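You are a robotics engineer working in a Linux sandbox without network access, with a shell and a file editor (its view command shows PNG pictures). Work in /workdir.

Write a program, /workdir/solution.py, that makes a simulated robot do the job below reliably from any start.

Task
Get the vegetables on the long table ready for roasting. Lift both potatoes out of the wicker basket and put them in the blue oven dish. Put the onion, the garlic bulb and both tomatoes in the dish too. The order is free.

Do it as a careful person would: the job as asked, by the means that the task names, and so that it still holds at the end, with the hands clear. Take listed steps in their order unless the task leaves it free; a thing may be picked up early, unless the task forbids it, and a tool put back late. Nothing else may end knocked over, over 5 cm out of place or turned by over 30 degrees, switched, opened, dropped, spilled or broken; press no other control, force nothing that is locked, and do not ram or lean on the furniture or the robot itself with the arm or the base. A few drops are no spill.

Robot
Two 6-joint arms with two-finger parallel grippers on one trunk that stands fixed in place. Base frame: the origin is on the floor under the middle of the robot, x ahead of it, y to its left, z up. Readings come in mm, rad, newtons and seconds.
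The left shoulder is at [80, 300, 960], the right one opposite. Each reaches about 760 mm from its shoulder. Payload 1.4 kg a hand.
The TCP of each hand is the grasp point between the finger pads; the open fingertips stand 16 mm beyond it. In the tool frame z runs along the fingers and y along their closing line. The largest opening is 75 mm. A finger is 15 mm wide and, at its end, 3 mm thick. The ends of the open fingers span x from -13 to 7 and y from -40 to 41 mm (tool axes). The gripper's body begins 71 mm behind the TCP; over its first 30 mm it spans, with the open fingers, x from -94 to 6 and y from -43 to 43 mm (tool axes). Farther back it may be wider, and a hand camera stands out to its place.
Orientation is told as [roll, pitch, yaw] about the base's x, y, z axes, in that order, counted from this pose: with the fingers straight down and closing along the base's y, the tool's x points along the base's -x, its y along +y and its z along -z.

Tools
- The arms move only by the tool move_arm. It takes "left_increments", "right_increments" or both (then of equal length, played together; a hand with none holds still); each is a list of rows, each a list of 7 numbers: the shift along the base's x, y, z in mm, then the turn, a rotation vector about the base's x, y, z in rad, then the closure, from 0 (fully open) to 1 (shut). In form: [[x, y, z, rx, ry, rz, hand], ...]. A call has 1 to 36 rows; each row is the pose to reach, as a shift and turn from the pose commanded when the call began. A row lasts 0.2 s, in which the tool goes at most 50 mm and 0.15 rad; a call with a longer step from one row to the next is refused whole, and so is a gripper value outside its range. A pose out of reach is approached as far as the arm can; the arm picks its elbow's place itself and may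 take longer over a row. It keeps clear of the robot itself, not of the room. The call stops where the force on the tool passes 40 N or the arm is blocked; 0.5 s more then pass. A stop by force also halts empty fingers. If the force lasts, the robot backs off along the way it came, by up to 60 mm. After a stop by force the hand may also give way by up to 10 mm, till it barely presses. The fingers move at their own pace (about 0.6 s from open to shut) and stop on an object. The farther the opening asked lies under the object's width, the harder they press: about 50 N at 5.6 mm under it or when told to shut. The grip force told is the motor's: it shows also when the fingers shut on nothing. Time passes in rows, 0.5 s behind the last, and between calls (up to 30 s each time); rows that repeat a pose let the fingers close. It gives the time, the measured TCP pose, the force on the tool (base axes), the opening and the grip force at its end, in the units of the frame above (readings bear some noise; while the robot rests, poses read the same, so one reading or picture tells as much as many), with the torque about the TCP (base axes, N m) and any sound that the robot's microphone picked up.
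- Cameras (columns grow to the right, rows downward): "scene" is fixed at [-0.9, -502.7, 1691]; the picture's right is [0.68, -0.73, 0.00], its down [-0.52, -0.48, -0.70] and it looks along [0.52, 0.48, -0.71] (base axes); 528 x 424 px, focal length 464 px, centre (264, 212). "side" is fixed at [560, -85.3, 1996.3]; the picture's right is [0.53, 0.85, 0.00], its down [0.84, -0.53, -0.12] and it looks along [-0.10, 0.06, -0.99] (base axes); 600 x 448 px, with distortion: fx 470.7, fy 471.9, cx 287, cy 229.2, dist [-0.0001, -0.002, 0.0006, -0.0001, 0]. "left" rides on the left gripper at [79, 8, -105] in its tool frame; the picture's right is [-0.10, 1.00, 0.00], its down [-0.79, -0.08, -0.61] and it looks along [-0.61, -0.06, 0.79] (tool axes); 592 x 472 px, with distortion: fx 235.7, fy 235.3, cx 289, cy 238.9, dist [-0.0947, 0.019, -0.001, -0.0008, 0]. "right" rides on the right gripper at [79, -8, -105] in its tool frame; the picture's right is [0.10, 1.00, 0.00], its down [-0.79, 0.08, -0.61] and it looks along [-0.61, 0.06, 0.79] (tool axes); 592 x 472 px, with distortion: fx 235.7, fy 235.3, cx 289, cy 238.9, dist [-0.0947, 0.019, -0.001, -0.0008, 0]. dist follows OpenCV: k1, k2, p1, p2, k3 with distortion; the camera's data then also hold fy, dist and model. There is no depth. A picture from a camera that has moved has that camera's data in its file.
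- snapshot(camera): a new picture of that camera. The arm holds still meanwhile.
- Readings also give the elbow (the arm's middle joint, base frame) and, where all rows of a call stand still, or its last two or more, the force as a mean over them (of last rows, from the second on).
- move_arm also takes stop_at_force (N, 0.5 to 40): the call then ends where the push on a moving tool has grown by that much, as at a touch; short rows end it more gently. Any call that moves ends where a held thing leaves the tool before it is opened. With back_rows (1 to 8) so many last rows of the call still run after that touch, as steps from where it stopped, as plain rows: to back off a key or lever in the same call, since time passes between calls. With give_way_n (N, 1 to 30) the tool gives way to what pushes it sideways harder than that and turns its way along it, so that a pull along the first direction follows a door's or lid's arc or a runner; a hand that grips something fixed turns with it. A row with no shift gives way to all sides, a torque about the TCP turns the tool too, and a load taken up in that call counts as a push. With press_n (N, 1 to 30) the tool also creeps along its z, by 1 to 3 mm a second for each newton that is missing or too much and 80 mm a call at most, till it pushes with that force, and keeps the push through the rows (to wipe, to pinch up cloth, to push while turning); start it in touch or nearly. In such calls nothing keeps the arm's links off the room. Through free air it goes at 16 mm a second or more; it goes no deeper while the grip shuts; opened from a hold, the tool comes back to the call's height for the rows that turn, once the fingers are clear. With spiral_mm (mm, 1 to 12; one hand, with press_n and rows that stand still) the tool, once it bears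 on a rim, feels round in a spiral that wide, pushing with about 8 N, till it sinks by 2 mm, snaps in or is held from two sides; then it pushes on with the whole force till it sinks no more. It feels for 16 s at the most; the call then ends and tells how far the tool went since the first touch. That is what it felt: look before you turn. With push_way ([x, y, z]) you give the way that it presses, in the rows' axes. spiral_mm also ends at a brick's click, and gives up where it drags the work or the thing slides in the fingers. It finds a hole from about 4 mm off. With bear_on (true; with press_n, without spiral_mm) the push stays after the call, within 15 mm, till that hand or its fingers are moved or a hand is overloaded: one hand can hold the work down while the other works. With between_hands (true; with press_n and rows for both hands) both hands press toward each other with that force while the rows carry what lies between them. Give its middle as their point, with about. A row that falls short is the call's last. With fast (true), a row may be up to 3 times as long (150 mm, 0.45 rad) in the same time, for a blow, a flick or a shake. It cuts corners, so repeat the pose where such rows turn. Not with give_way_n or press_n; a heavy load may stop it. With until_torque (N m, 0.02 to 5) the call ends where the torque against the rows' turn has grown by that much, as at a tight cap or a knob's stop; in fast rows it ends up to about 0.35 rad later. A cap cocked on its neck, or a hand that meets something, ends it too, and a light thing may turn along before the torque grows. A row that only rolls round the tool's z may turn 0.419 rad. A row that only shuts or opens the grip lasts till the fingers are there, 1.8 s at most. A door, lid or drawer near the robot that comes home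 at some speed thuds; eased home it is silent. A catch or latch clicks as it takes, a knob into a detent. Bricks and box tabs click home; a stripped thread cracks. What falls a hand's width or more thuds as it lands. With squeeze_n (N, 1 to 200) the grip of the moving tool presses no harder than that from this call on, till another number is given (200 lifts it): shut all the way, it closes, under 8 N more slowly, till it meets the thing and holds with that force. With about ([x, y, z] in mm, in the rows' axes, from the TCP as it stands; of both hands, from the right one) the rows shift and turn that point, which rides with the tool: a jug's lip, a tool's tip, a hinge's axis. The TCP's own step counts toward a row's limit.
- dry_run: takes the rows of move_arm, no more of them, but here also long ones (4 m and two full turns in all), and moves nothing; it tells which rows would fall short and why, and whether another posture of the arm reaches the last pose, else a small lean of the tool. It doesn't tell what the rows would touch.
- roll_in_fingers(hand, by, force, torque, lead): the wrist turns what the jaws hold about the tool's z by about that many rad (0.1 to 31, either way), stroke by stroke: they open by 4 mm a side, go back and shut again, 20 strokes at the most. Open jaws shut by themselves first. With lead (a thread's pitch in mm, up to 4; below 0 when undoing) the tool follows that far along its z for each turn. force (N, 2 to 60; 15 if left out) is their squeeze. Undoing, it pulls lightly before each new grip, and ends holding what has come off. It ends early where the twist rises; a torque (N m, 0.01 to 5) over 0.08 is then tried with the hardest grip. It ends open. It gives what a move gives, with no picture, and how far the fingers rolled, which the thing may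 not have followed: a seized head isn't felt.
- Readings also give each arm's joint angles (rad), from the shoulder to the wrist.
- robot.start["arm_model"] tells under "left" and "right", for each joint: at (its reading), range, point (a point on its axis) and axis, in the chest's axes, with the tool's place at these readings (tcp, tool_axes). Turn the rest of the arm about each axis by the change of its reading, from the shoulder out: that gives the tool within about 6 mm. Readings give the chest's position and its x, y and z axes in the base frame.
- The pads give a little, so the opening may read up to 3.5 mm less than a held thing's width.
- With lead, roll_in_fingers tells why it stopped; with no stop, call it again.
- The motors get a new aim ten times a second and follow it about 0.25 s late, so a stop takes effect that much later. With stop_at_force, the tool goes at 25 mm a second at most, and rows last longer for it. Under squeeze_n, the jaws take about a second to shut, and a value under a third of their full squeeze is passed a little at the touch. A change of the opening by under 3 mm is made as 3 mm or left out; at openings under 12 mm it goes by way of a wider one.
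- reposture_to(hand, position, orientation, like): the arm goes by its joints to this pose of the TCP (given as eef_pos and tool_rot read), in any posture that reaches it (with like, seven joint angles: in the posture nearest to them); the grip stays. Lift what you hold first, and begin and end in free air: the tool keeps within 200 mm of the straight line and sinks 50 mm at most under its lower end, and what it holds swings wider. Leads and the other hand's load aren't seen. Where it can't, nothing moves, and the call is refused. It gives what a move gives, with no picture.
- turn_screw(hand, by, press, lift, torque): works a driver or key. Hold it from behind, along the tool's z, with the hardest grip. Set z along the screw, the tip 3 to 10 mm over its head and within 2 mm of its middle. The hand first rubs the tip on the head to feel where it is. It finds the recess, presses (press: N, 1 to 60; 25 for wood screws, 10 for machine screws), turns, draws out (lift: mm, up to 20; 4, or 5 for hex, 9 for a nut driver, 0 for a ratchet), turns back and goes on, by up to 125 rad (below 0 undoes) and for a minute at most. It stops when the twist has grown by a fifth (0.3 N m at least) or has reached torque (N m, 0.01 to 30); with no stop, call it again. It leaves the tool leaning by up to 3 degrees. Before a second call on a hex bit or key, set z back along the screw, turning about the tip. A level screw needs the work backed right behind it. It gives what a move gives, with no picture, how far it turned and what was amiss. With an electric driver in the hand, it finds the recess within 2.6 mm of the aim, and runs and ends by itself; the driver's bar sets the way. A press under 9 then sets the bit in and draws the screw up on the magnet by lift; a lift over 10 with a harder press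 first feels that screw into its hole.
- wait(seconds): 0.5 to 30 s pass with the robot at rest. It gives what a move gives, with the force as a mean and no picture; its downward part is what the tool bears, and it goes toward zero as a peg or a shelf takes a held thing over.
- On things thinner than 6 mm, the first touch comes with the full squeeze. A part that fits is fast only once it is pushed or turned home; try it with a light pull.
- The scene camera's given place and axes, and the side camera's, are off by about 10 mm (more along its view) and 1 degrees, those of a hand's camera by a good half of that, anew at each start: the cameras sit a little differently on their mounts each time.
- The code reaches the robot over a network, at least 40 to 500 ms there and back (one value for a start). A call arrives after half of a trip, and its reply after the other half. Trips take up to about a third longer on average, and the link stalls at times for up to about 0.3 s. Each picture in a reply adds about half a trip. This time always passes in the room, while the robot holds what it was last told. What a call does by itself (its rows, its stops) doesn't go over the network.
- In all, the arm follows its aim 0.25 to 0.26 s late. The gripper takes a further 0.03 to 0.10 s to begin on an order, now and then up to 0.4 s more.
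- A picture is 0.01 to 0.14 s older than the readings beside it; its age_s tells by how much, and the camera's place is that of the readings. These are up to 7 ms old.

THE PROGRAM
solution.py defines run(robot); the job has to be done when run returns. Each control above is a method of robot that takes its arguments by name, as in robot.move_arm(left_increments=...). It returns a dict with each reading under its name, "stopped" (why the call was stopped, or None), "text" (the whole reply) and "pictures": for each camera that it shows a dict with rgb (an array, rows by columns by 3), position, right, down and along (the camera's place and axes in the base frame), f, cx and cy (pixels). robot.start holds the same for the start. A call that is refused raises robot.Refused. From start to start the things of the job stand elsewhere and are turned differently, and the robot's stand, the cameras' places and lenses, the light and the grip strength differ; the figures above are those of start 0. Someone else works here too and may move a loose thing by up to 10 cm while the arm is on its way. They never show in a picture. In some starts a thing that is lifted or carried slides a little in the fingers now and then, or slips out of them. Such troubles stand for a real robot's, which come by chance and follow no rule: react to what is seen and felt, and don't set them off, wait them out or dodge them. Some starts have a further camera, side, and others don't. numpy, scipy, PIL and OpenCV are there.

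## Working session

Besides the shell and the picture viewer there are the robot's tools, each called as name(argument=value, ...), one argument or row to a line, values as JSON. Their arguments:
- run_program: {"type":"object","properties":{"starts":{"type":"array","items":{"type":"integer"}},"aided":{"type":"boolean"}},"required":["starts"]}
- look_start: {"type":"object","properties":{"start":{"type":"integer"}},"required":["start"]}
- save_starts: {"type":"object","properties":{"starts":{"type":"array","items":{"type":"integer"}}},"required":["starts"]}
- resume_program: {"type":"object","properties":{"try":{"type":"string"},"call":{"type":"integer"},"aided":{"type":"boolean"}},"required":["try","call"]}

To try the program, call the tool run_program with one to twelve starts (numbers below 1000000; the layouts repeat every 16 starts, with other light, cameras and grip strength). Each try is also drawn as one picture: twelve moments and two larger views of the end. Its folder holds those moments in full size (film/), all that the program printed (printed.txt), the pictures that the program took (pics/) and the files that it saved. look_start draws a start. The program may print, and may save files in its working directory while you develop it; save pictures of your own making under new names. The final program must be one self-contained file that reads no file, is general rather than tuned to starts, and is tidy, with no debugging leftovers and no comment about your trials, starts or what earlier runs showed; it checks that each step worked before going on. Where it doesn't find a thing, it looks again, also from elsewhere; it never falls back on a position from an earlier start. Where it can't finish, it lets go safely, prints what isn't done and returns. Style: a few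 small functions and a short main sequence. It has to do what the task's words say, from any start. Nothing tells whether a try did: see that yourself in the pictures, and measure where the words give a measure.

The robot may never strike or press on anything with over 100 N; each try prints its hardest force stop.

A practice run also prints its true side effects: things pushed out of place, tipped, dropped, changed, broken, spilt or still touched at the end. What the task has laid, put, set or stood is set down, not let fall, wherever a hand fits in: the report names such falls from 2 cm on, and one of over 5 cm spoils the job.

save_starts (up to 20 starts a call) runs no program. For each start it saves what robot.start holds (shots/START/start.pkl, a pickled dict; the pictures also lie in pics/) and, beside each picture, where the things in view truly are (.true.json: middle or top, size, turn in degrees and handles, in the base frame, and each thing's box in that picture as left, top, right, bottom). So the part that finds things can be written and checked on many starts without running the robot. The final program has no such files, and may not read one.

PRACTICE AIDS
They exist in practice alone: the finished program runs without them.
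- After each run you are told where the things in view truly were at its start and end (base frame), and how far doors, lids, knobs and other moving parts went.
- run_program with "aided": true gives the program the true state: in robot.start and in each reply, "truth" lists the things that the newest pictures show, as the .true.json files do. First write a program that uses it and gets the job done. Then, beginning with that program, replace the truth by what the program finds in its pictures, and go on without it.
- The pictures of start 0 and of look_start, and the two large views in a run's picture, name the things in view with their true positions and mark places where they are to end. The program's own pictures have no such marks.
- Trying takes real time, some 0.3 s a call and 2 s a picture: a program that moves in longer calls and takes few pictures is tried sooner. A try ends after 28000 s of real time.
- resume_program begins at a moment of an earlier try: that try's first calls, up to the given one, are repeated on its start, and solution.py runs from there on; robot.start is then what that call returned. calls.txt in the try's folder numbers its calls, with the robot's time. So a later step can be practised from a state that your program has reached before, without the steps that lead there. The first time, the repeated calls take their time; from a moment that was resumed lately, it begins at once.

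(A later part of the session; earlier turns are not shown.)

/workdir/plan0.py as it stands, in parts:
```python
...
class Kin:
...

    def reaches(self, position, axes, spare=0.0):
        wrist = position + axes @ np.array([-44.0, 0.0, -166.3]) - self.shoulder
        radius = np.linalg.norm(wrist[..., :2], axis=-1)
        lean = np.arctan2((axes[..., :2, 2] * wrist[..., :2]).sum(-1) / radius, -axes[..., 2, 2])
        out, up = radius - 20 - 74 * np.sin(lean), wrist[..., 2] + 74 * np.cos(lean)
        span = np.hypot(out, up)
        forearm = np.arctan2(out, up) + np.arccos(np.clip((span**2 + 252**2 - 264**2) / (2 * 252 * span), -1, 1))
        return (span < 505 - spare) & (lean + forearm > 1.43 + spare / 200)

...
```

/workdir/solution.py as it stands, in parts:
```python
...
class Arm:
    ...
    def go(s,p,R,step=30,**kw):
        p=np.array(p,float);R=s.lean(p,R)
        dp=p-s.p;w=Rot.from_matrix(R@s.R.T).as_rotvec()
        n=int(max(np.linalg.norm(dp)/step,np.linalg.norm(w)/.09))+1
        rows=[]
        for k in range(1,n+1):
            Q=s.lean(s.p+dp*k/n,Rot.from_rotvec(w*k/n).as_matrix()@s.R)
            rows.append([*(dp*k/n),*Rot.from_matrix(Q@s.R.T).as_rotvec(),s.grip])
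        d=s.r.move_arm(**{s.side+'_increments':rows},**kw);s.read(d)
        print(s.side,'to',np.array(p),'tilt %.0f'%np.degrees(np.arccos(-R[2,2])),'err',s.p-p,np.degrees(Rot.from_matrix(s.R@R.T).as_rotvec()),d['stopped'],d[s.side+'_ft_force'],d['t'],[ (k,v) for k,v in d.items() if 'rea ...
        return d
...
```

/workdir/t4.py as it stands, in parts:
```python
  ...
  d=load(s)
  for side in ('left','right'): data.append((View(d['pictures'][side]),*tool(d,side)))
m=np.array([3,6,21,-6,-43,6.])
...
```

View /workdir/v/a.png

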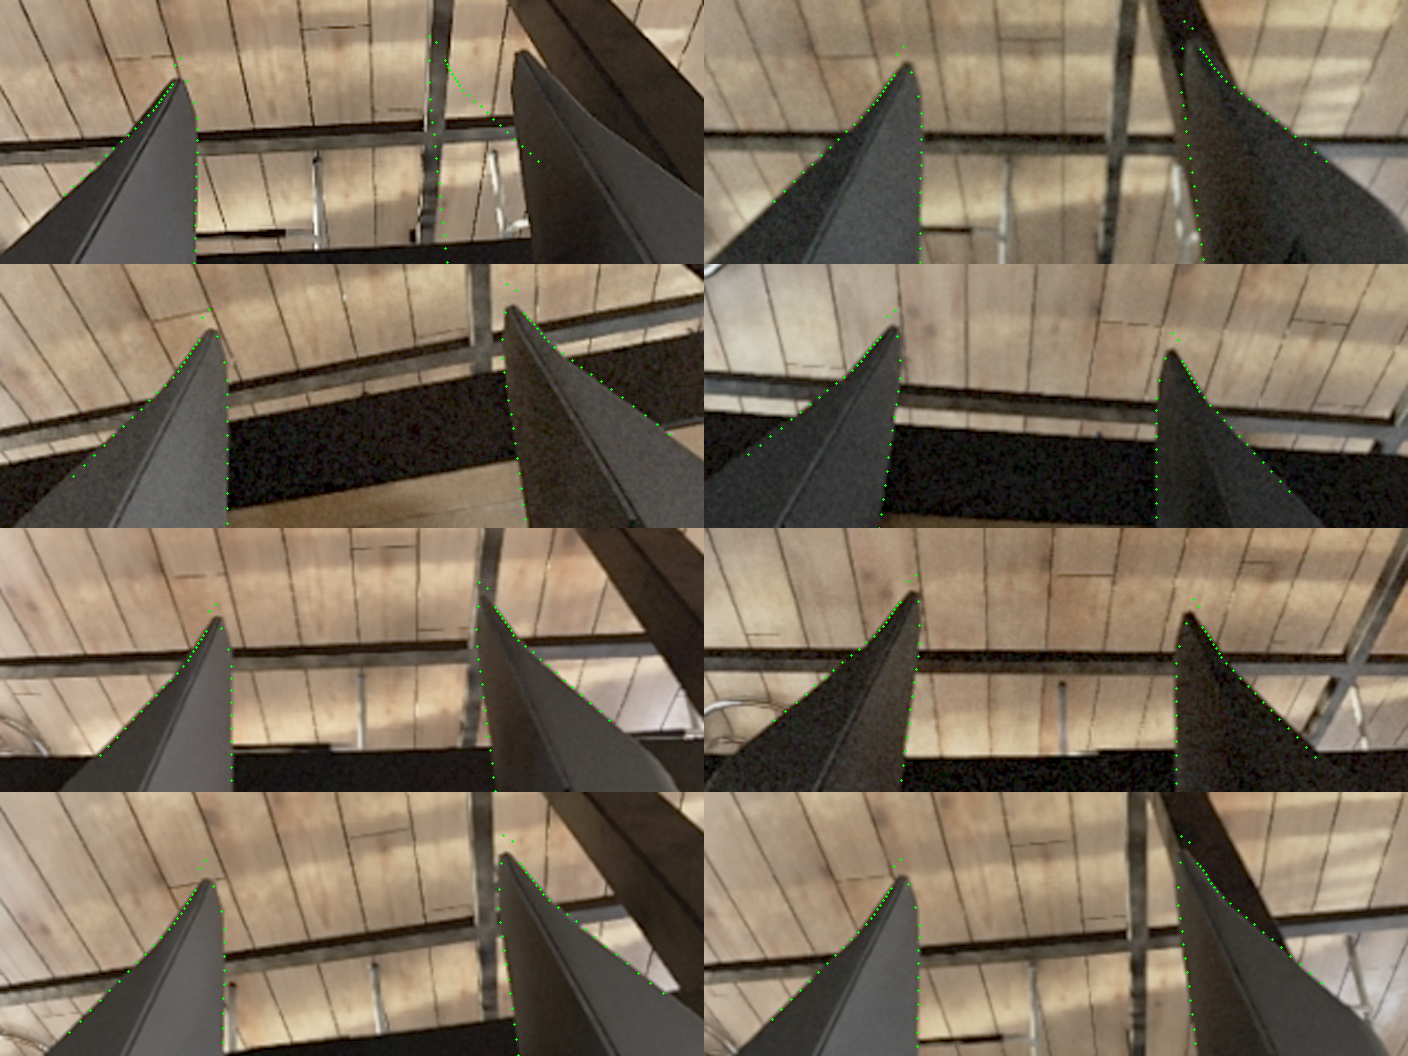

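```bash
cd /workdir; cat > aided1.py <<'E'
import itertools, pickle
from dataclasses import dataclass

import cv2
import numpy as np
from scipy.optimize import least_squares, minimize
from scipy.spatial.transform import Rotation
np.set_printoptions(precision=1,suppress=True,linewidth=200)

TABLE = 905.0
UP = np.array([0.0, 0.0, 1.0])
RADII = {"potato": (37.5, 25, 22), "onion": (30, 30, 27), "garlic": (24, 24, 20), "tomato": (27.5, 27.5, 23)}
VESSELS = {"dish": ((148.5, 107.5), 30, 60, 9, ((0, 45, 51), (0, 18, 26)), 27),
           "basket": ((101, 101), 101, 83, 4, ((0, 35, 62, 79), (2, 13, 28, 50)), 0)}
FINGERS_DOWN = np.diag([-1.0, 1.0, -1.0])
FINGER_OUTLINE = np.array([(3.7, 57, -36), (3.7, 44.1, -2.3), (3.7, 41.7, 13.7), (3.7, 37.5, 14), (-8.4, 37.5, 13.7), (-44.6, 37.5, -36)])
OPENING = 75.0
SQUEEZE = 12
PAD = np.array([-5.0, 0.0, 1.0])
STANCES = np.array(list(itertools.product(range(5, 66, 3), range(-24, 25, 8), range(-75, 76, 15))), float)
RING = np.array([(np.cos(a), np.sin(a), 0) for a in np.arange(48) * np.pi / 24])
LOG=[];TRUTH=[]

def unit(v):
    return v / np.linalg.norm(v, axis=-1, keepdims=True)

def spin(vector):
    return Rotation.from_rotvec(vector).as_matrix()

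def grid(*axes):
    return np.array(list(itertools.product(*axes)), float)

@dataclass(eq=False)
class Thing:
    kind: str
    centre: np.ndarray
    yaw: float = 0.0
    score: float = 0.0

    def local(self, points):
        return (points - self.centre) @ spin(self.yaw * UP)

    def beyond_rim(self, points):
        half, corner = VESSELS[self.kind][:2]
        q = abs(self.local(points)[..., :2]) - half + corner
        return np.linalg.norm(np.maximum(q, 0), axis=-1) + np.minimum(q.max(-1), 0) - corner

    def gap(self, points):
        local = self.local(points)
        if self.kind in RADII:
            return np.linalg.norm(local, axis=-1) * (1 - 1 / (1e-6+np.linalg.norm(local / RADII[self.kind], axis=-1)))
        half, _, height, floor, wall, handle = VESSELS[self.kind]
        beyond, depth = self.beyond_rim(points), -local[..., 2]
        inside = np.minimum(-beyond - np.interp(depth, *wall), height - floor - depth + 3)
        outside = beyond - 3 - handle * (abs(local[..., 1]) < 0.65 * half[1])
        return np.maximum(np.maximum(inside, outside), -depth - 3)

class View:
    def __init__(self, picture, shift=0.0):
        self.picture, self.eye = picture, picture["position"] + shift
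        self.axes = np.array([picture["right"], picture["down"], picture["along"]])
        self.fields = {}
    def edges(self, blur):
        if blur not in self.fields:
            log = np.log(cv2.GaussianBlur(self.picture["rgb"].astype(np.float32), (0, 0), blur) + 12)
            tone = log @ np.float32([[1/3, 2, 0], [1/3, -2, 1.5], [1/3, 0, -1.5]])
            slope = (cv2.Sobel(tone, -1, 1, 0) + 1j * cv2.Sobel(tone, -1, 0, 1)) * blur / 8
            power = (abs(slope) ** 2).sum(2)
            field = (slope**2).sum(2) / (power / 2 + cv2.GaussianBlur(power, (0, 0), 3 * blur) + 0.015**2)
            self.fields[blur] = np.dstack([field.real, field.imag]).astype(np.float32)
        return self.fields[blur]
    def pixels(self, points):
        x, y, z = np.moveaxis((points - self.eye) @ self.axes.T, -1, 0)
        k1, k2, p1, p2, k3 = self.picture.get("dist", np.zeros(5))
        z = np.maximum(z, np.hypot(x, y) / 2.5)
        x, y = x / z, y / z
        r = x * x + y * y
        gain = 1 + r * (k1 + r * (k2 + r * k3))
        x, y = x * gain + 2 * p1 * x * y + p2 * (r + 2 * x * x), y * gain + 2 * p2 * x * y + p1 * (r + 2 * y * y)
        f = self.picture["f"]
        return self.picture["cx"] + f * x + 1j * (self.picture["cy"] + self.picture.get("fy", f) * y)
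    def sample(self, image, pixels):
        flat = pixels.reshape(-1, pixels.shape[-1])
        parts = [cv2.remap(image, p.real.astype(np.float32), p.imag.astype(np.float32), cv2.INTER_LINEAR)
                 for p in np.array_split(flat, 1 + len(flat) // 30000)]
        return np.concatenate(parts).reshape(pixels.shape + image.shape[2:])
    def trace(self, outlines):
        pixels = self.pixels(outlines)
        return pixels, 1j * np.exp(1j * np.angle(np.gradient(pixels, axis=-1)))
    def match(self, pixels, normals, blur):
        edge = self.sample(self.edges(blur), pixels)
        return ((edge[..., 0] + 1j * edge[..., 1]) * normals.conj() ** 2).real
    def refine(self, outline, guess, sigma, widths, blur):
        pose = guess
        for width in widths:
            pixels, normals = self.trace(outline(pose))
            steps = np.linspace(-width, width, 25)
            match = self.match(pixels[..., None] + normals[..., None] * steps, normals[..., None], blur) * np.exp(-(steps / width) ** 2 / 3)
            found, weight = pixels + normals * steps[match.argmax(-1)], np.clip(match.max(-1) - 0.2, 0, 1)
            def misfit(p):
                return np.r_[np.ravel(weight * ((self.pixels(outline(p)) - found) * normals.conj()).real * 3 / width), (p - guess) / sigma]
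            pose = least_squares(misfit, pose, loss="soft_l1", x_scale=sigma).x
        return pose, match.max(-1).mean()

def silhouettes(eye, kind, poses):
    shape = Rotation.from_rotvec(poses[..., 3:4] * UP).as_matrix() * RADII[kind]
    sight = np.linalg.solve(shape, (eye - poses[..., :3])[..., None]).swapaxes(-1, -2)
    far = np.linalg.norm(sight, axis=-1, keepdims=True)
    side = unit(np.cross(sight, (0.01, 0.02, 1)))
    ring = RING[:, :1] * side + RING[:, 1:2] * np.cross(sight / far, side)
    return poses[..., None, :3] + (sight / far**2 + ring * np.sqrt(np.maximum(1 - far**-2, 0.01))) @ shape.swapaxes(-1, -2)

def polyline(corners, count):
    length = np.r_[0, np.cumsum(np.linalg.norm(np.diff(corners, axis=0), axis=1))]
    return np.stack([np.interp(np.linspace(0, length[-1], count), length, c) for c in corners.T], -1)

def hand_points(opening):
    points = [(x, side * (opening / 2 + y), z) for side in (-1, 1)
              for z, thick, front in ((16, 4, -10), (0, 7, -19), (-16, 12, -30), (-32, 18, -42), (-48, 25, -50), (-64, 33, -55))
              for x, y in ((6, thick), (front, 0.8 * thick))]
    points += [(6, side * opening / 2, z) for side in (-1, 1) for z in (16, -24, -64)]
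    points += [(x, 0, -112) for x in (10, 35, 60)]
    points += [(x, y, z) for x, z in ((72, -112), (86, -98), (104, -113)) for y in (-18, 18)]
    return np.array(points, float)

def crowding(points, margins, obstacles, table):
    gaps = [points[..., 2] - table + 3] + [thing.gap(points) + 3 * (thing.kind in RADII) for thing in obstacles]
    return sum(np.maximum(margins - gap, 0).max(-1) ** 2 for gap in gaps)

class Arm:
    def __init__(self, robot, side):
        self.robot, self.side, self.opening, self.mount = robot, side, OPENING, np.zeros(3)
        self.shoulder = np.array([60.0, 300.0 if side == "left" else -300.0, 960.0])
        self.read(robot.start)
    def read(self, reply):
        self.reply=reply
        self.position = np.array(reply[f"{self.side}_eef_pos"], float)
        self.axes = Rotation.from_euler("xyz", reply[f"{self.side}_tool_rot"]).as_matrix() @ FINGERS_DOWN
        self.width, self.stopped = reply[f"{self.side}_grip_width"], reply["stopped"]
        if reply.get('truth'):TRUTH[:]=reply['truth']
    def reaches(self, position, axes, spare=0.0):
        wrist = position + axes @ np.array([-44.0, 0.0, -166.3]) - self.shoulder
        radius = np.linalg.norm(wrist[..., :2], axis=-1)
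        lean = np.arctan2((axes[..., :2, 2] * wrist[..., :2]).sum(-1) / radius, -axes[..., 2, 2])
        out, up = radius - 20 - 74 * np.sin(lean), wrist[..., 2] + 74 * np.cos(lean)
        span = np.hypot(out, up)
        forearm = np.arctan2(out, up) + np.arccos(np.clip((span**2 + 252**2 - 264**2) / (2 * 252 * span), -1, 1))
        return (span < 505 - spare) & (lean + forearm > 1.43 + spare / 200)
    def leaned(self, position, axes):
        hinge = unit(np.cross(position - self.shoulder, UP))
        options = spin(np.radians(np.arange(0, 70, 0.5))[:, None] * hinge) @ axes
        return options[self.reaches(position, options).argmax()]
    def upright(self, point):
        return spin(np.arctan2(*(point - self.shoulder)[1::-1]) * UP) @ FINGERS_DOWN
    def stances(self, point):
        return self.upright(point) @ FINGERS_DOWN @ Rotation.from_euler("YXZ", STANCES * (-1, 1, 1), degrees=True).as_matrix() @ FINGERS_DOWN
    def send(self, rows, **options):
        rows = [[*map(float, row), 1 - self.opening / OPENING] for row in rows]
        self.read(self.robot.move_arm(**{f"{self.side}_increments": rows}, **options))
    def move(self, position, axes=None, tolerance=6.0, pace=30.0):
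        axes = self.leaned(position, self.axes if axes is None else axes)
        for i in range(4):
            shift, turn = position - self.position, Rotation.from_matrix(axes @ self.axes.T).as_rotvec()
            if np.linalg.norm(shift) < tolerance and np.linalg.norm(turn) < 0.04:
                break
            path = np.array([np.r_[u * shift, Rotation.from_matrix(self.leaned(self.position + u * shift, spin(u * turn) @ self.axes) @ self.axes.T).as_rotvec()]
                             for u in np.linspace(0, 1, 30)])
            path[0] = 0
            effort = np.r_[0, np.cumsum(np.linalg.norm(np.diff(path, axis=0) / np.repeat((pace, 0.1), 3), axis=1))]
            marks = np.linspace(0, effort[-1], min(int(effort[-1]) + 2, 37))[1:]
            self.send(np.stack([np.interp(marks, effort, column) for column in path.T], -1))
            print('   move',i,position,'err',self.position-position,'F',self.reply[self.side+'_ft_force'],'w',self.width,self.stopped or '',[v for k,v in self.reply.items() if 'reach' in k] or '')
            if self.stopped:
                break
    def grip(self, opening):
        self.opening = opening
        self.send([np.zeros(6)] * 2, squeeze_n=SQUEEZE)
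        print('   grip',opening,self.width,self.reply[self.side+'_grip_force'],self.stopped,self.reply['t'])
    def look(self, tag, camera=None):
        d=self.robot.snapshot(camera=camera or self.side)
        if d.get('truth'):TRUTH[:]=d['truth']
        p=d['pictures'][camera or self.side]
        LOG.append(dict(tag=tag,cam=camera or self.side,pic=p,truth=list(TRUTH),pos=self.position,axes=self.axes,width=self.width,mount=self.mount))
        return View(p, self.axes @ self.mount)
    def calibrate(self):
        view = self.look('calib')
        fingers = np.stack([polyline(FINGER_OUTLINE * (1, side, 1), 45) for side in (-1, 1)])
        def outline(shift):
            return self.position + (fingers - shift[..., None, None, :]) @ self.axes.T
        shifts = grid(np.arange(-14, 15, 2), np.arange(-14, 15, 2), np.arange(-30, 31, 3)) @ view.axes @ self.axes
        best = shifts[view.match(*view.trace(outline(shifts)), 2).mean((1, 2)).argmax()]
        self.mount, score = view.refine(outline, best, np.full(3, 10.0), (4, 2.5), 1)
        print('mount', self.side, self.mount, score)

def awkwardness(axes):
    return 0.3 * STANCES[:, 0] + (STANCES[:, 1] / 8) ** 2 + (STANCES[:, 2] / 25) ** 2 + (axes[:, 2, 1] / 0.12) ** 2

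def plan_grasp(arm, target, obstacles, opening):
    axes = arm.stances(target.centre)
    tcp = target.centre - axes @ PAD
    hand = hand_points(opening)
    cost = awkwardness(axes)
    if target.kind == "potato":
        cost += (axes[:, :, 1] @ spin(target.yaw * UP)[:, 0] / 0.05) ** 2
    table = target.centre[2] - RADII[target.kind][2] - 5 * (target.kind == "potato")
    for back in (0, 25, 55):
        points = (tcp - back * axes[:, :, 2])[:, None] + hand @ axes.transpose(0, 2, 1)
        cost += 0.5 * crowding(points, 4 + 0.07 * np.linalg.norm(hand, axis=1), obstacles, table)
        cost += 1e6 * ~arm.reaches(tcp - back * axes[:, :, 2], axes, 5)
    print('  grasp plan',STANCES[cost.argmin()],cost.min())
    return axes[cost.argmin()]

def choose_spot(dish, contents, queue):
    """queue: (kind, shoulder) of those still to come, the held one first."""
    size = lambda kind: np.mean(RADII[kind][:2])
    sizes = np.array([size(k) for k, _ in queue] + [size(t.kind) for t in contents])
    shoulders = np.array([dish.local(s)[:2] for _, s in queue])
    fixed = np.array([dish.local(t.centre)[:2] for t in contents]).reshape(-1, 2)
    flat = np.array([30 / RADII[k][2] for k, _ in queue])
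    def cost(x):
        spots = x.reshape(-1, 2)
        every = np.r_[spots, fixed]
        apart = np.linalg.norm(every[:, None] - every + 1e-3, axis=-1) - sizes - sizes[:, None]
        stretch = np.maximum(np.linalg.norm(spots - shoulders, axis=1) - 500, 0) / 30
        return (np.triu(np.maximum(28 - apart, 0), 1) ** 2).sum() / 8 + (flat * stretch**2).sum()
    limit = np.ravel([(122 - s, 82 - s) for s in sizes[:len(queue)]])
    starts = np.random.default_rng(0).uniform(-limit, limit, (20, len(limit)))
    best = min((minimize(cost, x, bounds=list(zip(-limit, limit))) for x in starts), key=lambda r: r.fun)
    return dish.centre + spin(dish.yaw * UP) @ np.r_[best.x[:2], -51]

def plan_release(arm, shape, spot, obstacles):
    hand = hand_points(min(arm.width + 13, OPENING))
    axes = arm.stances(spot)
    held = axes @ shape
    options = []
    for nudge in grid((-10, 0, 10), (-10, 0, 10), (0,)):
        centre = spot + nudge + np.linalg.norm(held[:, 2], axis=1)[:, None] * UP
        tcp = centre - axes @ PAD
        cost = awkwardness(axes) + 150 * (1 - unit(held[:, :, 2])[:, 2]) + 1e6 * ~arm.reaches(tcp, axes, 5) + nudge @ nudge / 10
        cost += 0.5 * crowding(tcp[:, None] + hand @ axes.transpose(0, 2, 1), 4 + 0.07 * np.linalg.norm(hand, axis=1), obstacles, spot[2])
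        cost += crowding(centre[:, None] + RING[::4] @ held.transpose(0, 2, 1), 9, obstacles, spot[2])
        options.append((cost.min(), tcp[cost.argmin()], axes[cost.argmin()],STANCES[cost.argmin()]))
    b=min(options, key=lambda o: o[0]);print('  release plan',b[0],b[1],b[3])
    return b[1:3]

def track(view, thing, span):
    offsets = grid(*[np.arange(-span, span + 1, 3)] * 2, np.arange(-span, span + 1, 8), (0,))
    w=unit(thing.centre-view.eye);u=unit(np.cross(w,UP))
    poses = np.r_[thing.centre, thing.yaw] + np.c_[offsets[:,:3]@[u,np.cross(w,u),w],offsets[:,3]]
    blur = max(1, round(400 / np.linalg.norm(thing.centre - view.eye)))
    best = poses[view.match(*view.trace(silhouettes(view.eye, thing.kind, poses)), blur).mean(-1).argmax()]
    pose, score = view.refine(lambda p: silhouettes(view.eye, thing.kind, p), best, np.array([15, 15, 15, 0.1]), (3 * blur, 2 * blur), max(1,blur//2))
    print('  track', thing.kind, pose[:3], 'shift', pose[:3] - thing.centre, 'score %.2f' % score)
    thing.centre = pose[:3]

SEEN={}
def world():
    out=[]
    for t in TRUTH:
        k=[k for k in list(RADII)+list(VESSELS) if k in t['name']]
        if not k: continue
        k=k[0];c=np.array(t['centre'])
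        if k in VESSELS:c[2]=TABLE+VESSELS[k][2]
        out.append(Thing(k,c,np.radians(t['yaw'])))
    return out

def run(robot):
    try: job(robot)
    finally: pickle.dump(LOG,open('log.pkl','wb'))

def job(robot):
    L,R=Arm(robot,'left'),Arm(robot,'right')
    for a in (L,R):
        a.move(np.r_[a.position[:2],1040],tolerance=15)
    def park(a):
        p=np.array([300,np.sign(a.shoulder[1])*480,1050.]);a.move(p,a.upright(p),tolerance=20)
    for a in (L,R):
        p=np.array([480,np.sign(a.shoulder[1])*300,1100.]);a.move(p,a.upright(p),tolerance=15);a.calibrate()
    for step in range(10):
        L.look('survey','scene');W=world();dish=[t for t in W if t.kind=='dish'][0]
        veg=[t for t in W if t.kind in RADII];contents=[t for t in veg if dish.beyond_rim(t.centre)<0]
        todo=[t for t in veg if t not in contents and t.centre[2]>900]
        if not todo:break
        todo.sort(key=lambda t:(t.kind!='potato',t.centre[0]))
        near=lambda t:L if t.centre[1]>0 else R
        t=todo[0];arm=near(t);other=R if arm is L else L
        print('STEP',t.kind,t.centre,'todo',len(todo))
        park(other)
        opening=64 if t.kind=='potato' else OPENING
        for back in (120,50,0):
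            for again in range(3):
                if back==120:axes=plan_grasp(arm,t,[o for o in W if o is not t],opening)
                arm.opening=opening
                arm.move(t.centre-axes@PAD-back*axes[:,2]+(20*UP if back==120 else 0),axes,tolerance=10 if back==120 else 3,pace=30 if back else 15)
                v=arm.look(f'pick{back} {t.kind}')
                now=min([o for o in world() if o.kind==t.kind]or[t],key=lambda o:np.linalg.norm(o.centre-t.centre))
                if np.linalg.norm(now.centre-t.centre)>28:
                    print('  MOVED',t.centre,now.centre,back);t.centre=now.centre;t.yaw=now.yaw;continue
                track(v,t,24 if back==120 else 12);print('     vs truth',t.centre-now.centre,'in tool',(t.centre-arm.position)@arm.axes)
                break
        arm.move(t.centre-axes@PAD,axes,tolerance=4,pace=15)
        arm.grip(0);arm.look('held '+t.kind)
        shape=arm.axes.T@spin(t.yaw*UP)*RADII[t.kind]
        height=1045 if t.kind=='potato' else 1020
        ok=lambda:arm.width>25 and not arm.stopped
        if ok():arm.move(np.r_[arm.position[:2],height],tolerance=10)
        if ok():
            spot=choose_spot(dish,contents,[(o.kind,near(o).shoulder) for o in todo])
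            tcp,axes=plan_release(arm,shape,spot,[dish]+contents)
            arm.move(np.r_[tcp[:2],height],axes)
        if ok():
            arm.look('hover '+t.kind)
            arm.move(tcp+12*UP,axes,pace=15,tolerance=4)
        if ok():
            if step%2:
                arm.send([np.zeros(6)]*10,press_n=2,push_way=[0,0,-1])
                print('   press',arm.position-tcp,arm.reply[arm.side+'_ft_force'],arm.stopped,[v for v in arm.reply['text'].split('\n') if 'press' in v or 'push' in v])
            else:
                for k in range(6):
                    arm.send([(0,0,-6,0,0,0)]*2);print('   down',arm.position-tcp,arm.reply[arm.side+'_ft_force'],arm.stopped)
            arm.look('down '+t.kind);print('   truth',[(o.kind,o.centre) for o in world() if o.kind==t.kind])
            arm.grip(min(arm.width+13,OPENING));print('   after',arm.position-tcp)
            arm.move(arm.position-30*arm.axes[:,2]+15*UP,tolerance=15)
        else: print('LOST',arm.reply['text'])
        arm.move(np.r_[arm.position[:2],1060],tolerance=15);arm.grip(OPENING)
        arm.look('after '+t.kind)
    park(L);park(R);L.look('end','scene');L.look('end','side')
E
cp aided1.py solution.py
```

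```text
(no output)
```

run_program(
  starts=[0],
  aided=true,
)

```text
start 0: the program ran to its end; ended at 244 s after 229 calls; force stops 0; side effects: onion was let fall 2 cm into its place; picture: runs/006_start0/film.png
truly, at the start (base frame, mm): potato middle [608.0, -349.0, 933.0], turned 176.0 degrees; oven dish middle [590.0, -80.0, 935.0], turned -90.0 degrees; potato middle [611.0, -412.0, 934.0], turned 177.0 degrees; onion middle [650.0, 170.0, 932.0], turned 180.0 degrees; garlic bulb middle [530.0, 170.0, 925.0], turned 180.0 degrees; tomato middle [600.0, 396.0, 928.0], turned -2.0 degrees; tomato middle [505.0, 245.0, 928.0], turned -56.0 degrees; fruit basket middle [610.0, -380.0, 948.0], turned 180.0 degrees
truly, at the end (base frame, mm): potato middle [546.0, -153.0, 933.0], turned -164.0 degrees; oven dish middle [572.0, -59.0, 935.0], turned -87.0 degrees; potato middle [616.0, -142.0, 932.0], turned 146.0 degrees; onion middle [600.0, -35.0, 939.0], turned 143.0 degrees; garlic bulb middle [550.0, -89.0, 931.0], turned 144.0 degrees; tomato middle [509.0, 3.0, 934.0], turned -26.0 degrees; tomato middle [586.0, 39.0, 933.0], turned -119.0 degrees; fruit basket middle [644.0, -363.0, 948.0], turned -177.0 degrees
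an [41.  0.  0.] 12.299999999999999
   move 0 [ 568.8  187.9 1040. ] err [-2.4 -1.7  5.3] F [0.8, -0.2, 0.4] w 74.8  
  track onion [645.4 169.4 934.9] shift [-4.6 -0.6  2.9] score 0.82
     vs truth [-4.6 -0.6  2.9] in tool [ 12.6   0.8 136.3]
   move 0 [609.1 177.4 970.1] err [-2.9  1.6  8.5] F [-5.5, 0.6, -1.0] w 74.8  
   move 1 [609.1 177.4 970.1] err [0.5 1.  1.5] F [-3.8, -0.5, -0.3] w 74.8  
  track onion [647.7 170.2 932.7] shift [ 2.3  0.8 -2.2] score 0.86
     vs truth [-2.3  0.2  0.7] in tool [-3.4  0.2 55. ]
   move 0 [643.4 171.2 930.2] err [-1.4 -0.6 -3.3] F [-10.1, 1.2, -1.8] w 74.8  
   move 1 [643.4 171.2 930.2] err [ 1.5 -1.2 -0.1] F [-2.6, 0.2, -0.7] w 74.8  
  track onion [650.  169.6 932.4] shift [ 2.2 -0.7 -0.3] score 0.90
     vs truth [-0.  -0.4  0.4] in tool [-5.3  0.6  1.6]
   grip 0 60.0 13.0 None 213.7
   move 0 [ 645.   170.1 1020. ] err [ -0.2   0.6 -19.1] F [15.1, -3.6, 3.3] w 60.0  
   move 1 [ 645.   170.1 1020. ] err [-0.5 -0.4 -4.8] F [-4.0, 1.1, -5.5] w 60.0  
  release plan 234.98863075317627 [620.2 -49.3 938. ] [ 53.   0. -15.]
   move 0 [ 620.2  -49.3 1020. ] err [-2.5  4.8 12.3] F [-3.8, 1.6, -1.4] w 60.0  
   move 1 [ 620.2  -49.3 1020. ] err [0.8 0.2 0.4] F [-14.8, 9.6, -8.0] w 60.0  
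   move 0 [620.2 -49.3 950. ] err [ 3.1 -3.4 24.3] F [0.0, 0.8, 2.5] w 60.0  
   move 1 [620.2 -49.3 950. ] err [ 4.  -2.9 22.3] F [-4.9, 3.2, 4.6] w 60.0  
   move 2 [620.2 -49.3 950. ] err [ 4.8 -1.6 20.8] F [-12.2, 6.4, 6.8] w 60.0  
   move 3 [620.2 -49.3 950. ] err [ 4.7 -2.1 18.5] F [-6.3, 2.0, 10.7] w 60.0  
   down [ 4.7 -2.3 30.4] [3.6, -3.9, 17.9] None
   down [ 4.4 -2.6 30.6] [2.5, -4.1, 18.8] None
   down [ 4.4 -2.7 30.7] [2.6, -4.2, 20.4] None
   down [ 5.2 -2.6 32.3] [-6.1, 1.3, 18.0] None
   down [ 6.  -4.1 32. ] [-0.3, -3.3, 21.3] None
   down [ 6.5 -5.6 31.7] [-2.8, -2.6, 21.9] None
   truth [('onion', array([629., -58., 977.]))]
   grip 73.0 72.8 0.1 None 231.6
   after [ 6.6 -6.4 31.9]
   move 0 [ 605.   -42.7 1000.9] err [ 16.1 -15.5 -16.9] F [7.1, -6.2, 14.6] w 72.8  
   move 1 [ 605.   -42.7 1000.9] err [ -1.4 -11.7 -31.2] F [2.5, -3.6, 4.3] w 72.8  
   move 2 [ 605.   -42.7 1000.9] err [-13.5   3.8 -44.4] F [-5.2, 0.5, -5.6] w 72.8  
   move 3 [ 605.   -42.7 1000.9] err [-14.1  25.9 -31.1] F [10.2, -6.3, 1.4] w 72.8  
   move 0 [ 590.9  -16.8 1060. ] err [-1.   6.5 10. ] F [-1.5, 1.5, -2.3] w 72.8  
   grip 75.0 72.8 0.0 None 238.4
   move 0 [ 300.  480. 1050.] err [ 0.2 -1.1 -1.7] F [0.8, -1.7, -0.2] w 72.8
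```

```bash
cd /workdir; cut -c1-200 runs/006_start0/printed.txt | head -190
```

```text
   move 0 [ 305.6  299.9 1040. ] err [ 0.4 -0.4 -3.8] F [-3.4, 0.8, -3.8] w 75.2  
   move 0 [ 305.4 -299.6 1040. ] err [ 0.2  0.9 -4.3] F [-1.3, -0.5, -2.9] w 75.2  
   move 0 [ 480.  300. 1100.] err [-1.8  0.   4.8] F [-9.1, 0.0, -8.1] w 75.2  
mount left [-7.5  5.1 -4.4] 0.8619516015915442
   move 0 [ 480. -300. 1100.] err [-2.8  0.4  4.8] F [-7.2, 0.1, -6.8] w 75.2  
mount right [ 5.4 -0.7 -3.8] 0.8395651608036627
STEP potato [ 608. -349.  933.] todo 6
   move 0 [ 300.  480. 1050.] err [ 4.4  0.5 -1.7] F [2.4, 1.4, 2.7] w 75.2  
  grasp plan [ 32.   8. -15.] 84.70314121595085
   move 0 [ 539.2 -358.5 1052.2] err [ 0.7 -0.4  4.6] F [0.5, 1.3, 2.4] w 64.0  
  track potato [ 594.5 -345.   928.1] shift [-13.5   4.   -4.9] score 0.70
     vs truth [-13.5   4.   -4.9] in tool [ 22.9  -5.4 138.5]
   move 0 [ 563.1 -348.   968.5] err [ 2.1 -2.   3.2] F [-1.4, -0.7, 1.5] w 64.0  
   move 1 [ 563.1 -348.   968.5] err [ 0.2 -0.3 -2.6] F [-6.2, 1.5, -0.8] w 64.0  
  track potato [ 586.1 -340.8  928.8] shift [-8.4  4.2  0.7] score 0.55
     vs truth [-21.9   8.2  -4.2] in tool [ 1.6  2.9 44. ]
   move 0 [ 581.5 -339.2  927.2] err [ 0.3 -8.1 27.2] F [-3.1, -1.2, 9.1] w 64.0  
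   move 1 [ 581.5 -339.2  927.2] err [15.2 -2.3  4.9] F [-1.7, -1.7, 8.3] w 63.6  
   move 2 [ 581.5 -339.2  927.2] err [14.6 -2.5  4.7] F [7.1, -1.9, 9.7] w 63.6  
   move 3 [ 581.5 -339.2  927.2] err [13.2 -2.   4. ] F [7.5, -3.1, 8.2] w 63.6  
  MOVED [ 586.1 -340.8  928.8] [ 617. -338.  933.] 0
   move 0 [ 612.4 -336.4  931.4] err [-15.6  -4.4   0.6] F [-6.3, -3.3, 6.9] w 63.6  
   move 1 [ 612.4 -336.4  931.4] err [-10.2   0.7   0.4] F [-8.1, -3.5, 8.9] w 63.6  
   move 2 [ 612.4 -336.4  931.4] err [-5.   2.8  0.4] F [-4.5, -2.8, 10.5] w 63.6  
   move 3 [ 612.4 -336.4  931.4] err [-3.4  2.7  0.1] F [-11.0, -2.1, 8.0] w 63.6  
  track potato [ 609.7 -337.4  944.8] shift [-7.3  0.6 11.8] score 0.62
     vs truth [-14.3  -6.4  11.8] in tool [ -8.   -0.  -11.3]
   move 0 [ 605.1 -335.8  943.2] err [  3.7   1.8 -11.2] F [0.0, -2.2, 8.2] w 63.6  
   move 1 [ 605.1 -335.8  943.2] err [  3.6   1.7 -10.6] F [6.4, -2.0, 7.0] w 63.6  
   move 2 [ 605.1 -335.8  943.2] err [ 3.   1.8 -9.9] F [3.4, -1.3, 2.6] w 64.0  
   move 3 [ 605.1 -335.8  943.2] err [-4.3  1.4 -9.4] F [3.9, -0.4, 0.7] w 64.0  
   grip 0 41.2 8.4 None 29.8
   move 0 [ 595.3 -330.7 1045. ] err [-12.5   2.1 -24.2] F [-10.3, 1.7, -8.1] w 41.2  
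   move 1 [ 595.3 -330.7 1045. ] err [-1.1  1.1  1.8] F [7.7, -0.5, 2.4] w 41.2  
  release plan 11.084757189708576 [ 534.2 -170.8  936.5] [ 17.   0. -15.]
   move 0 [ 534.2 -170.8 1045. ] err [ 0.3 -0.6 13.1] F [4.3, -0.2, 1.7] w 41.2  
   move 1 [ 534.2 -170.8 1045. ] err [ 0.5 -1.1  1. ] F [-10.9, -2.9, -7.7] w 41.2  
   move 0 [ 534.2 -170.8  948.5] err [ 0.7 -0.1  3.1] F [1.8, -0.7, 0.7] w 41.2  
   down [1.2 0.3 6.8] [4.9, 1.4, 3.2] None
   down [1.  0.3 6.3] [5.8, 0.4, 4.8] None
   down [ 0.9 -0.1  5.4] [4.5, 0.5, 6.8] None
   down [0.8 0.2 4.9] [4.5, 1.2, 7.0] None
   down [0.9 0.5 4.3] [3.8, 0.1, 8.6] None
   down [1.1 0.6 3.8] [2.5, -0.3, 10.8] None
   truth [('potato', array([ 562., -166.,  935.])), ('potato', array([ 632., -391.,  933.]))]
   grip 54.2 54.4 0.0 None 44.6
   after [ 3.2  1.2 -8.4]
   move 0 [ 528.  -172.   971.5] err [ -1.4  -0.9 -23.1] F [-5.8, -1.6, -5.5] w 54.4  
   move 1 [ 528.  -172.   971.5] err [ 1.1  0.4 -1.1] F [-2.7, -0.8, -4.2] w 54.4  
   move 0 [ 529.1 -171.6 1060. ] err [1.8 0.9 1.8] F [6.9, 1.4, 2.3] w 54.4  
   grip 75.0 75.2 0.0 None 49.3
STEP potato [ 632. -391.  933.] todo 5
  grasp plan [35. -8. 15.] 50.42564136866162
   move 0 [ 562.6 -364.2 1048.5] err [-2.5  5.1  6.8] F [8.6, 1.8, 4.2] w 63.2  
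  track potato [ 627.2 -390.6  928.3] shift [-4.8  0.4 -4.7] score 0.68
     vs truth [-4.8  0.4 -4.7] in tool [ 15.7   0.5 146.2]
   move 0 [ 595.5 -379.6  967.1] err [ 0.1 -1.1  7.3] F [0.9, 0.0, 3.3] w 63.2  
   move 1 [ 595.5 -379.6  967.1] err [ 0.6 -1.5 -0.3] F [3.6, 0.3, 2.9] w 63.2  
  track potato [ 616.1 -388.4  938.3] shift [-11.1   2.2  10. ] score 0.58
     vs truth [-15.9   2.6   5.3] in tool [-1.   0.9 35.6]
   move 0 [ 611.4 -388.8  936.5] err [-2.4  1.  -0.8] F [1.9, 0.3, 0.6] w 63.2  
  track potato [ 617.7 -382.9  948.3] shift [ 1.5  5.5 10. ] score 0.57
     vs truth [-14.3   8.1  15.3] in tool [-14.5   1.7  -6.8]
   move 0 [ 612.9 -383.3  946.5] err [ 1.2 -2.7 -2.7] F [-10.1, 0.4, -2.6] w 63.2  
   grip 0 39.6 7.8 None 58.9
   move 0 [ 615.  -386.9 1045. ] err [  1.7  -0.4 -41.2] F [10.2, -1.1, 4.7] w 18.0 stopped in row 3 (right hand): the held thing left the tool; the commanded pose is now the measured one 
LOST t: 60.7
left_eef_pos: [303.5, 479.9, 1048.0]
left_tool_rot: [-0.002, -0.162, 0.647]
left_ft_force: [1.2, 0.0, 0.3]
left_moment: [-0.01, 0.02, 0.0]
left_grip_width: 75.2
left_grip_force: 0.0
left_joint angles: [-0.639, 0.175, 0.0, 1.346, 1.459, 1.569, 0.009]
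left_elbow: [113.1, 339.0, 1220.0]
right_eef_pos: [616.7, -387.3, 1003.8]
right_tool_rot: [-0.335, -0.626, 0.161]
right_ft_force: [10.2, -1.1, 4.7]
right_moment: [0.03, 0.11, -0.03]
right_grip_width: 18.0
right_grip_force: 0.1
right_joint angles: [-0.086, 0.77, 0.0, 0.78, 0.913, 1.756, -0.202]
right_elbow: [263.0, -317.0, 1148.9]
right joints allow a turn about the tool's z of: [2.269, -1.745]
chest position: [-0.1, 0.2, 960.1]
chest axes: [[1.0, 0.0, 0.0], [0.0, 1.0, 0.0], [0.0, 0.0, 1.0]]
stopped in row 3 (right hand): the held thing left the tool; the commanded pose is now the measured one
   move 0 [ 616.7 -387.3 1060. ] err [ 0.8 -0.4 -9. ] F [11.5, -0.8, 5.3] w 0.4  
   grip 75.0 75.2 0.1 None 63.8
STEP potato [ 633. -384.  933.] todo 5
  grasp plan [35.  0. 15.] 20.643622065918567
   move 0 [ 560.2 -374.6 1049.3] err [0.3 2.8 5.7] F [8.6, -0.2, 3.4] w 63.2  
  track potato [ 639.5 -382.6  922.7] shift [  6.5   1.4 -10.3] score 0.77
     vs truth [  6.5   1.4 -10.3] in tool [ 12.1   3.8 154. ]
   move 0 [ 606.4 -379.   961.7] err [-1.2  0.7 11.3] F [2.0, 0.7, 1.9] w 63.2  
   move 1 [ 606.4 -379.   961.7] err [-0.5  0.5 -3.9] F [-11.5, 1.0, -3.1] w 63.2  
   move 2 [ 606.4 -379.   961.7] err [ 0.3  0.1 -2.4] F [-1.6, 1.5, -0.1] w 63.2  
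  track potato [ 641.1 -372.8  924. ] shift [1.6 9.7 1.3] score 0.42
     vs truth [ 8.1 11.2 -9. ] in tool [-9.6  8.8 48. ]
   move 0 [ 636.4 -373.4  922. ] err [-2.6 -4.9  8.1] F [-10.5, 1.3, 1.0] w 63.2  
   move 1 [ 636.4 -373.4  922. ] err [ 2.8 -1.6  8. ] F [-2.1, -0.9, 3.2] w 63.2  
   move 2 [ 636.4 -373.4  922. ] err [ 4.  -1.5  7.2] F [1.8, -0.2, 5.2] w 63.2  
   move 3 [ 636.4 -373.4  922. ] err [ 3.9 -1.4  6.8] F [-4.3, -0.8, 5.7] w 62.8  
  track potato [ 669.1 -377.7  913.4] shift [ 28.1  -4.9 -10.5] score 0.38
     vs truth [ 34.1   7.3 -19.6] in tool [-14.   -2.3  29.6]
   move 0 [ 664.5 -378.4  911.5] err [ 3.5  1.7 16.3] F [-11.9, 1.0, 7.1] w 62.8  
   move 1 [ 664.5 -378.4  911.5] err [ 3.8  1.6 15.6] F [-5.8, 0.2, 10.8] w 62.8  
   move 2 [ 664.5 -378.4  911.5] err [10.9  0.2 14.6] F [-9.9, 0.1, 11.0] w 62.8  
   move 3 [ 664.5 -378.4  911.5] err [10.7 -0.3 14.1] F [0.1, 0.2, 17.7] w 62.8  
   grip 0 43.2 8.8 None 79.3
   move 0 [ 676.2 -374.  1045. ] err [ -39.9    0.1 -112.4] F [8.5, -0.6, -1.2] w 43.2  
   move 1 [ 676.2 -374.  1045. ] err [-1.2 -0.5 14.8] F [-0.8, 0.0, -1.9] w 43.2  
   move 2 [ 676.2 -374.  1045. ] err [-0.4 -0.8 -4.2] F [3.3, -0.3, 0.4] w 43.2  
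  release plan 71.73345669516627 [ 637.6 -167.7  933.8] [ 38. -24. -45.]
   move 0 [ 637.6 -167.7 1045. ] err [ 0.3 -1.5  4.1] F [-13.0, -5.8, -7.4] w 43.2  
   move 0 [ 637.6 -167.7  945.8] err [-0.4  1.1  9.3] F [-0.6, 0.9, -0.3] w 43.2  
   move 1 [ 637.6 -167.7  945.8] err [ 0.5  1.7 -1.5] F [-7.5, -2.8, -1.0] w 43.2  
   down [3.2 2.7 7.4] [1.9, 1.6, 0.9] None
   down [ 2.   2.3 -1.4] [-6.5, -1.6, -1.0] None
   down [ 4.   3.  -2.6] [9.6, 3.7, 5.3] None
   down [ 7.7  3.5 -3.1] [7.3, 3.5, 4.6] None
   down [ 8.9  3.7 -3.7] [4.2, 2.7, 4.0] None
   down [11.9  3.8 -3.9] [3.1, 2.6, 5.1] None
   truth [('potato', array([ 558., -172.,  933.])), ('potato', array([ 636., -156.,  935.]))]
   grip 55.4 55.2 0.0 None 97.4
   after [12.6  3.5 -3.5]
   move 0 [ 629.7 -156.1  965.6] err [  0.3  -8.7 -31.8] F [8.0, 0.1, -0.6] w 55.2  
   move 1 [ 629.7 -156.1  965.6] err [-7.5  3.4 -1.6] F [-7.7, -3.1, -3.1] w 55.2  
   move 0 [ 622.2 -152.7 1060. ] err [ 0.   0.6 16.4] F [-5.9, -4.2, -2.7] w 55.2  
   move 1 [ 622.2 -152.7 1060. ] err [ 0.   0.4 -9.7] F [10.6, 3.3, 4.2] w 55.2  
   grip 75.0 75.2 0.1 None 103.6
STEP tomato [505. 245. 928.] todo 4
   move 0 [ 300. -480. 1050.] err [-2.4  3.3  5.2] F [-0.7, 2.3, -2.2] w 75.2  
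  grasp plan [11.  0.  0.] 3.3
   move 0 [ 477.2  248.4 1065.8] err [-1.9 -0.4  2. ] F [3.3, 0.3, 1.9] w 75.2  
  track tomato [502.1 244.1 931.9] shift [-2.9 -0.9  3.9] score 0.91
     vs truth [-2.9 -0.9  3.9] in tool [ 22.7   0.1 136.7]
   move 0 [487.6 245.9 981. ] err [0.1 0.2 1.1] F [1.6, -0.2, 1.8] w 75.2  
  track tomato [502.4 243.8 931.7] shift [ 0.3 -0.3 -0.2] score 0.87
     vs truth [-2.6 -1.2  3.7] in tool [-5.2 -0.5 52.3]
   move 0 [497.3 244.4 931.7] err [ 2.2 -0.1  1.9] F [2.5, 0.0, 2.8] w 75.2  
  track tomato [508.3 242.7 922.4] shift [ 6.  -1.1 -9.2] score 0.86
     vs truth [ 3.3 -2.3 -5.6] in tool [-6.6 -0.5 12.7]
   move 0 [503.3 243.3 922.4] err [-3.   0.9 -0.7] F [-3.3, 0.9, -0.7] w 75.2  
   grip 0 49.6 10.8 None 118.0
   move 0 [ 501.6  244.4 1020. ] err [ -0.4   0.1 -10.1] F [10.8, -1.6, 3.7] w 49.6  
   move 1 [ 501.6  244.4 1020. ] err [-0.8 -0.2  0.9] F [-5.5, 0.6, -3.3] w 49.6  
  release plan 69.37535462389056 [615.5  18.4 935.8] [ 44. -16. -30.]
   move 0 [ 615.5   18.4 1020. ] err [-0.7  2.9  1.8] F [7.2, -3.0, 2.2] w 49.6  
   move 0 [615.5  18.4 947.8] err [-0.4 -1.   4.5] F [-3.8, 1.2, 0.2] w 49.6  
   move 1 [615.5  18.4 947.8] err [ 0.3 -0.5 -1.1] F [3.0, -1.0, -0.2] w 49.6  
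   press [ 3.1 -4.1 -1.9] [4.0, -2.2, 1.4] None []
   truth [('tomato', array([600., 396., 928.])), ('tomato', array([617.,  15., 939.]))]
   grip 62.6 62.4 0.8 None 131.4
   after [ 2.7 -5.4 -1.3]
   move 0 [604.1  29.8 970. ] err [ 1.3 -0.  -8.4] F [12.3, -5.5, 3.1] w 62.4  
   move 0 [ 605.4   29.8 1060. ] err [-1.8  1.1  1.8] F [-8.6, 3.4, -5.3] w 62.4  
   grip 75.0 75.2 0.0 None 135.7
STEP garlic [530. 170. 925.] todo 3
  grasp plan [17.  0.  0.] 6.548891969272215
   move 0 [ 491.3  180.7 1059.3] err [ 0.6 -0.   4.2] F [-10.1, 1.0, -7.8] w 75.2  
  track garlic [514.6 175.4 938.5] shift [-15.4   5.4  13.5] score 0.84
     vs truth [-15.4   5.4  13.5] in tool [ 28.2   0.6 124. ]
   move 0 [495.7 180.7 985.8] err [-1.   1.2  4.8] F [6.7, -2.3, 4.2] w 75.2  
   move 1 [495.7 180.7 985.8] err [-0.7  0.  -0.6] F [-9.3, 2.1, -4.1] w 75.2  
  track garlic [512.9 174.2 934.4] shift [-1.8 -1.2 -4. ] score 0.76
     vs truth [-17.1   4.2   9.4] in tool [-3.5 -1.5 54.1]
   move 0 [508.  175.5 933.9] err [1.8 0.7 4.2] F [-0.3, -0.2, 2.5] w 75.2  
   move 1 [508.  175.5 933.9] err [-0.8  0.5 -5.1] F [1.8, -0.4, 0.3] w 75.2  
   move 2 [508.  175.5 933.9] err [-0.4  0.4 -4.8] F [1.8, -1.0, 1.1] w 75.2  
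   move 3 [508.  175.5 933.9] err [ 0.3 -0.2 -3.2] F [6.9, -1.5, -0.3] w 75.2  
  track garlic [518.1 171.6 926.6] shift [ 5.3 -2.6 -7.8] score 0.73
     vs truth [-11.9   1.6   1.6] in tool [-8.8 -1.   7. ]
   move 0 [513.2 173.  926.1] err [-1.3  1.   7.9] F [-8.9, 3.3, -3.0] w 75.2  
   move 1 [513.2 173.  926.1] err [ 0.3 -0.3  1.7] F [-3.8, 1.3, -0.1] w 75.2  
   grip 0 47.2 10.3 None 149.6
   move 0 [ 514.7  171.8 1020. ] err [ 1.2  0.3 -0.1] F [1.0, -1.0, 0.7] w 47.2  
  release plan 70.27306445331642 [528.6 -88.4 932.2] [41.  0.  0.]
   move 0 [ 528.6  -88.4 1020. ] err [-3.7  1.7 -2.3] F [-10.2, 9.2, -5.6] w 47.2  
   move 0 [528.6 -88.4 944.2] err [ 2.5 -1.8  5.3] F [-5.0, 4.0, -1.1] w 47.2  
   move 1 [528.6 -88.4 944.2] err [ 2.2 -2.7  5.1] F [5.6, -4.4, 3.7] w 47.2  
   move 2 [528.6 -88.4 944.2] err [ 2.4 -1.9  4.9] F [2.7, -3.3, 3.2] w 47.2  
   move 3 [528.6 -88.4 944.2] err [ 2.6 -1.9  3.7] F [-4.4, 3.8, 1.0] w 47.2  
   down [ 4.8 -2.6 14.1] [8.5, -7.0, 7.4] None
   down [ 8.1 -4.1 10.3] [5.4, -4.5, 6.0] None
   down [ 8.7 -4.8  9.8] [3.0, -2.3, 5.7] None
   down [12.1 -5.4  7.1] [6.5, -4.1, 6.4] None
   down [14.4 -6.2  5.7] [4.5, -3.9, 6.7] None
   down [15.9 -6.6  4.2] [-0.9, 2.0, 4.1] None
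   truth [('garlic', array([ 558., -101.,  942.]))]
```

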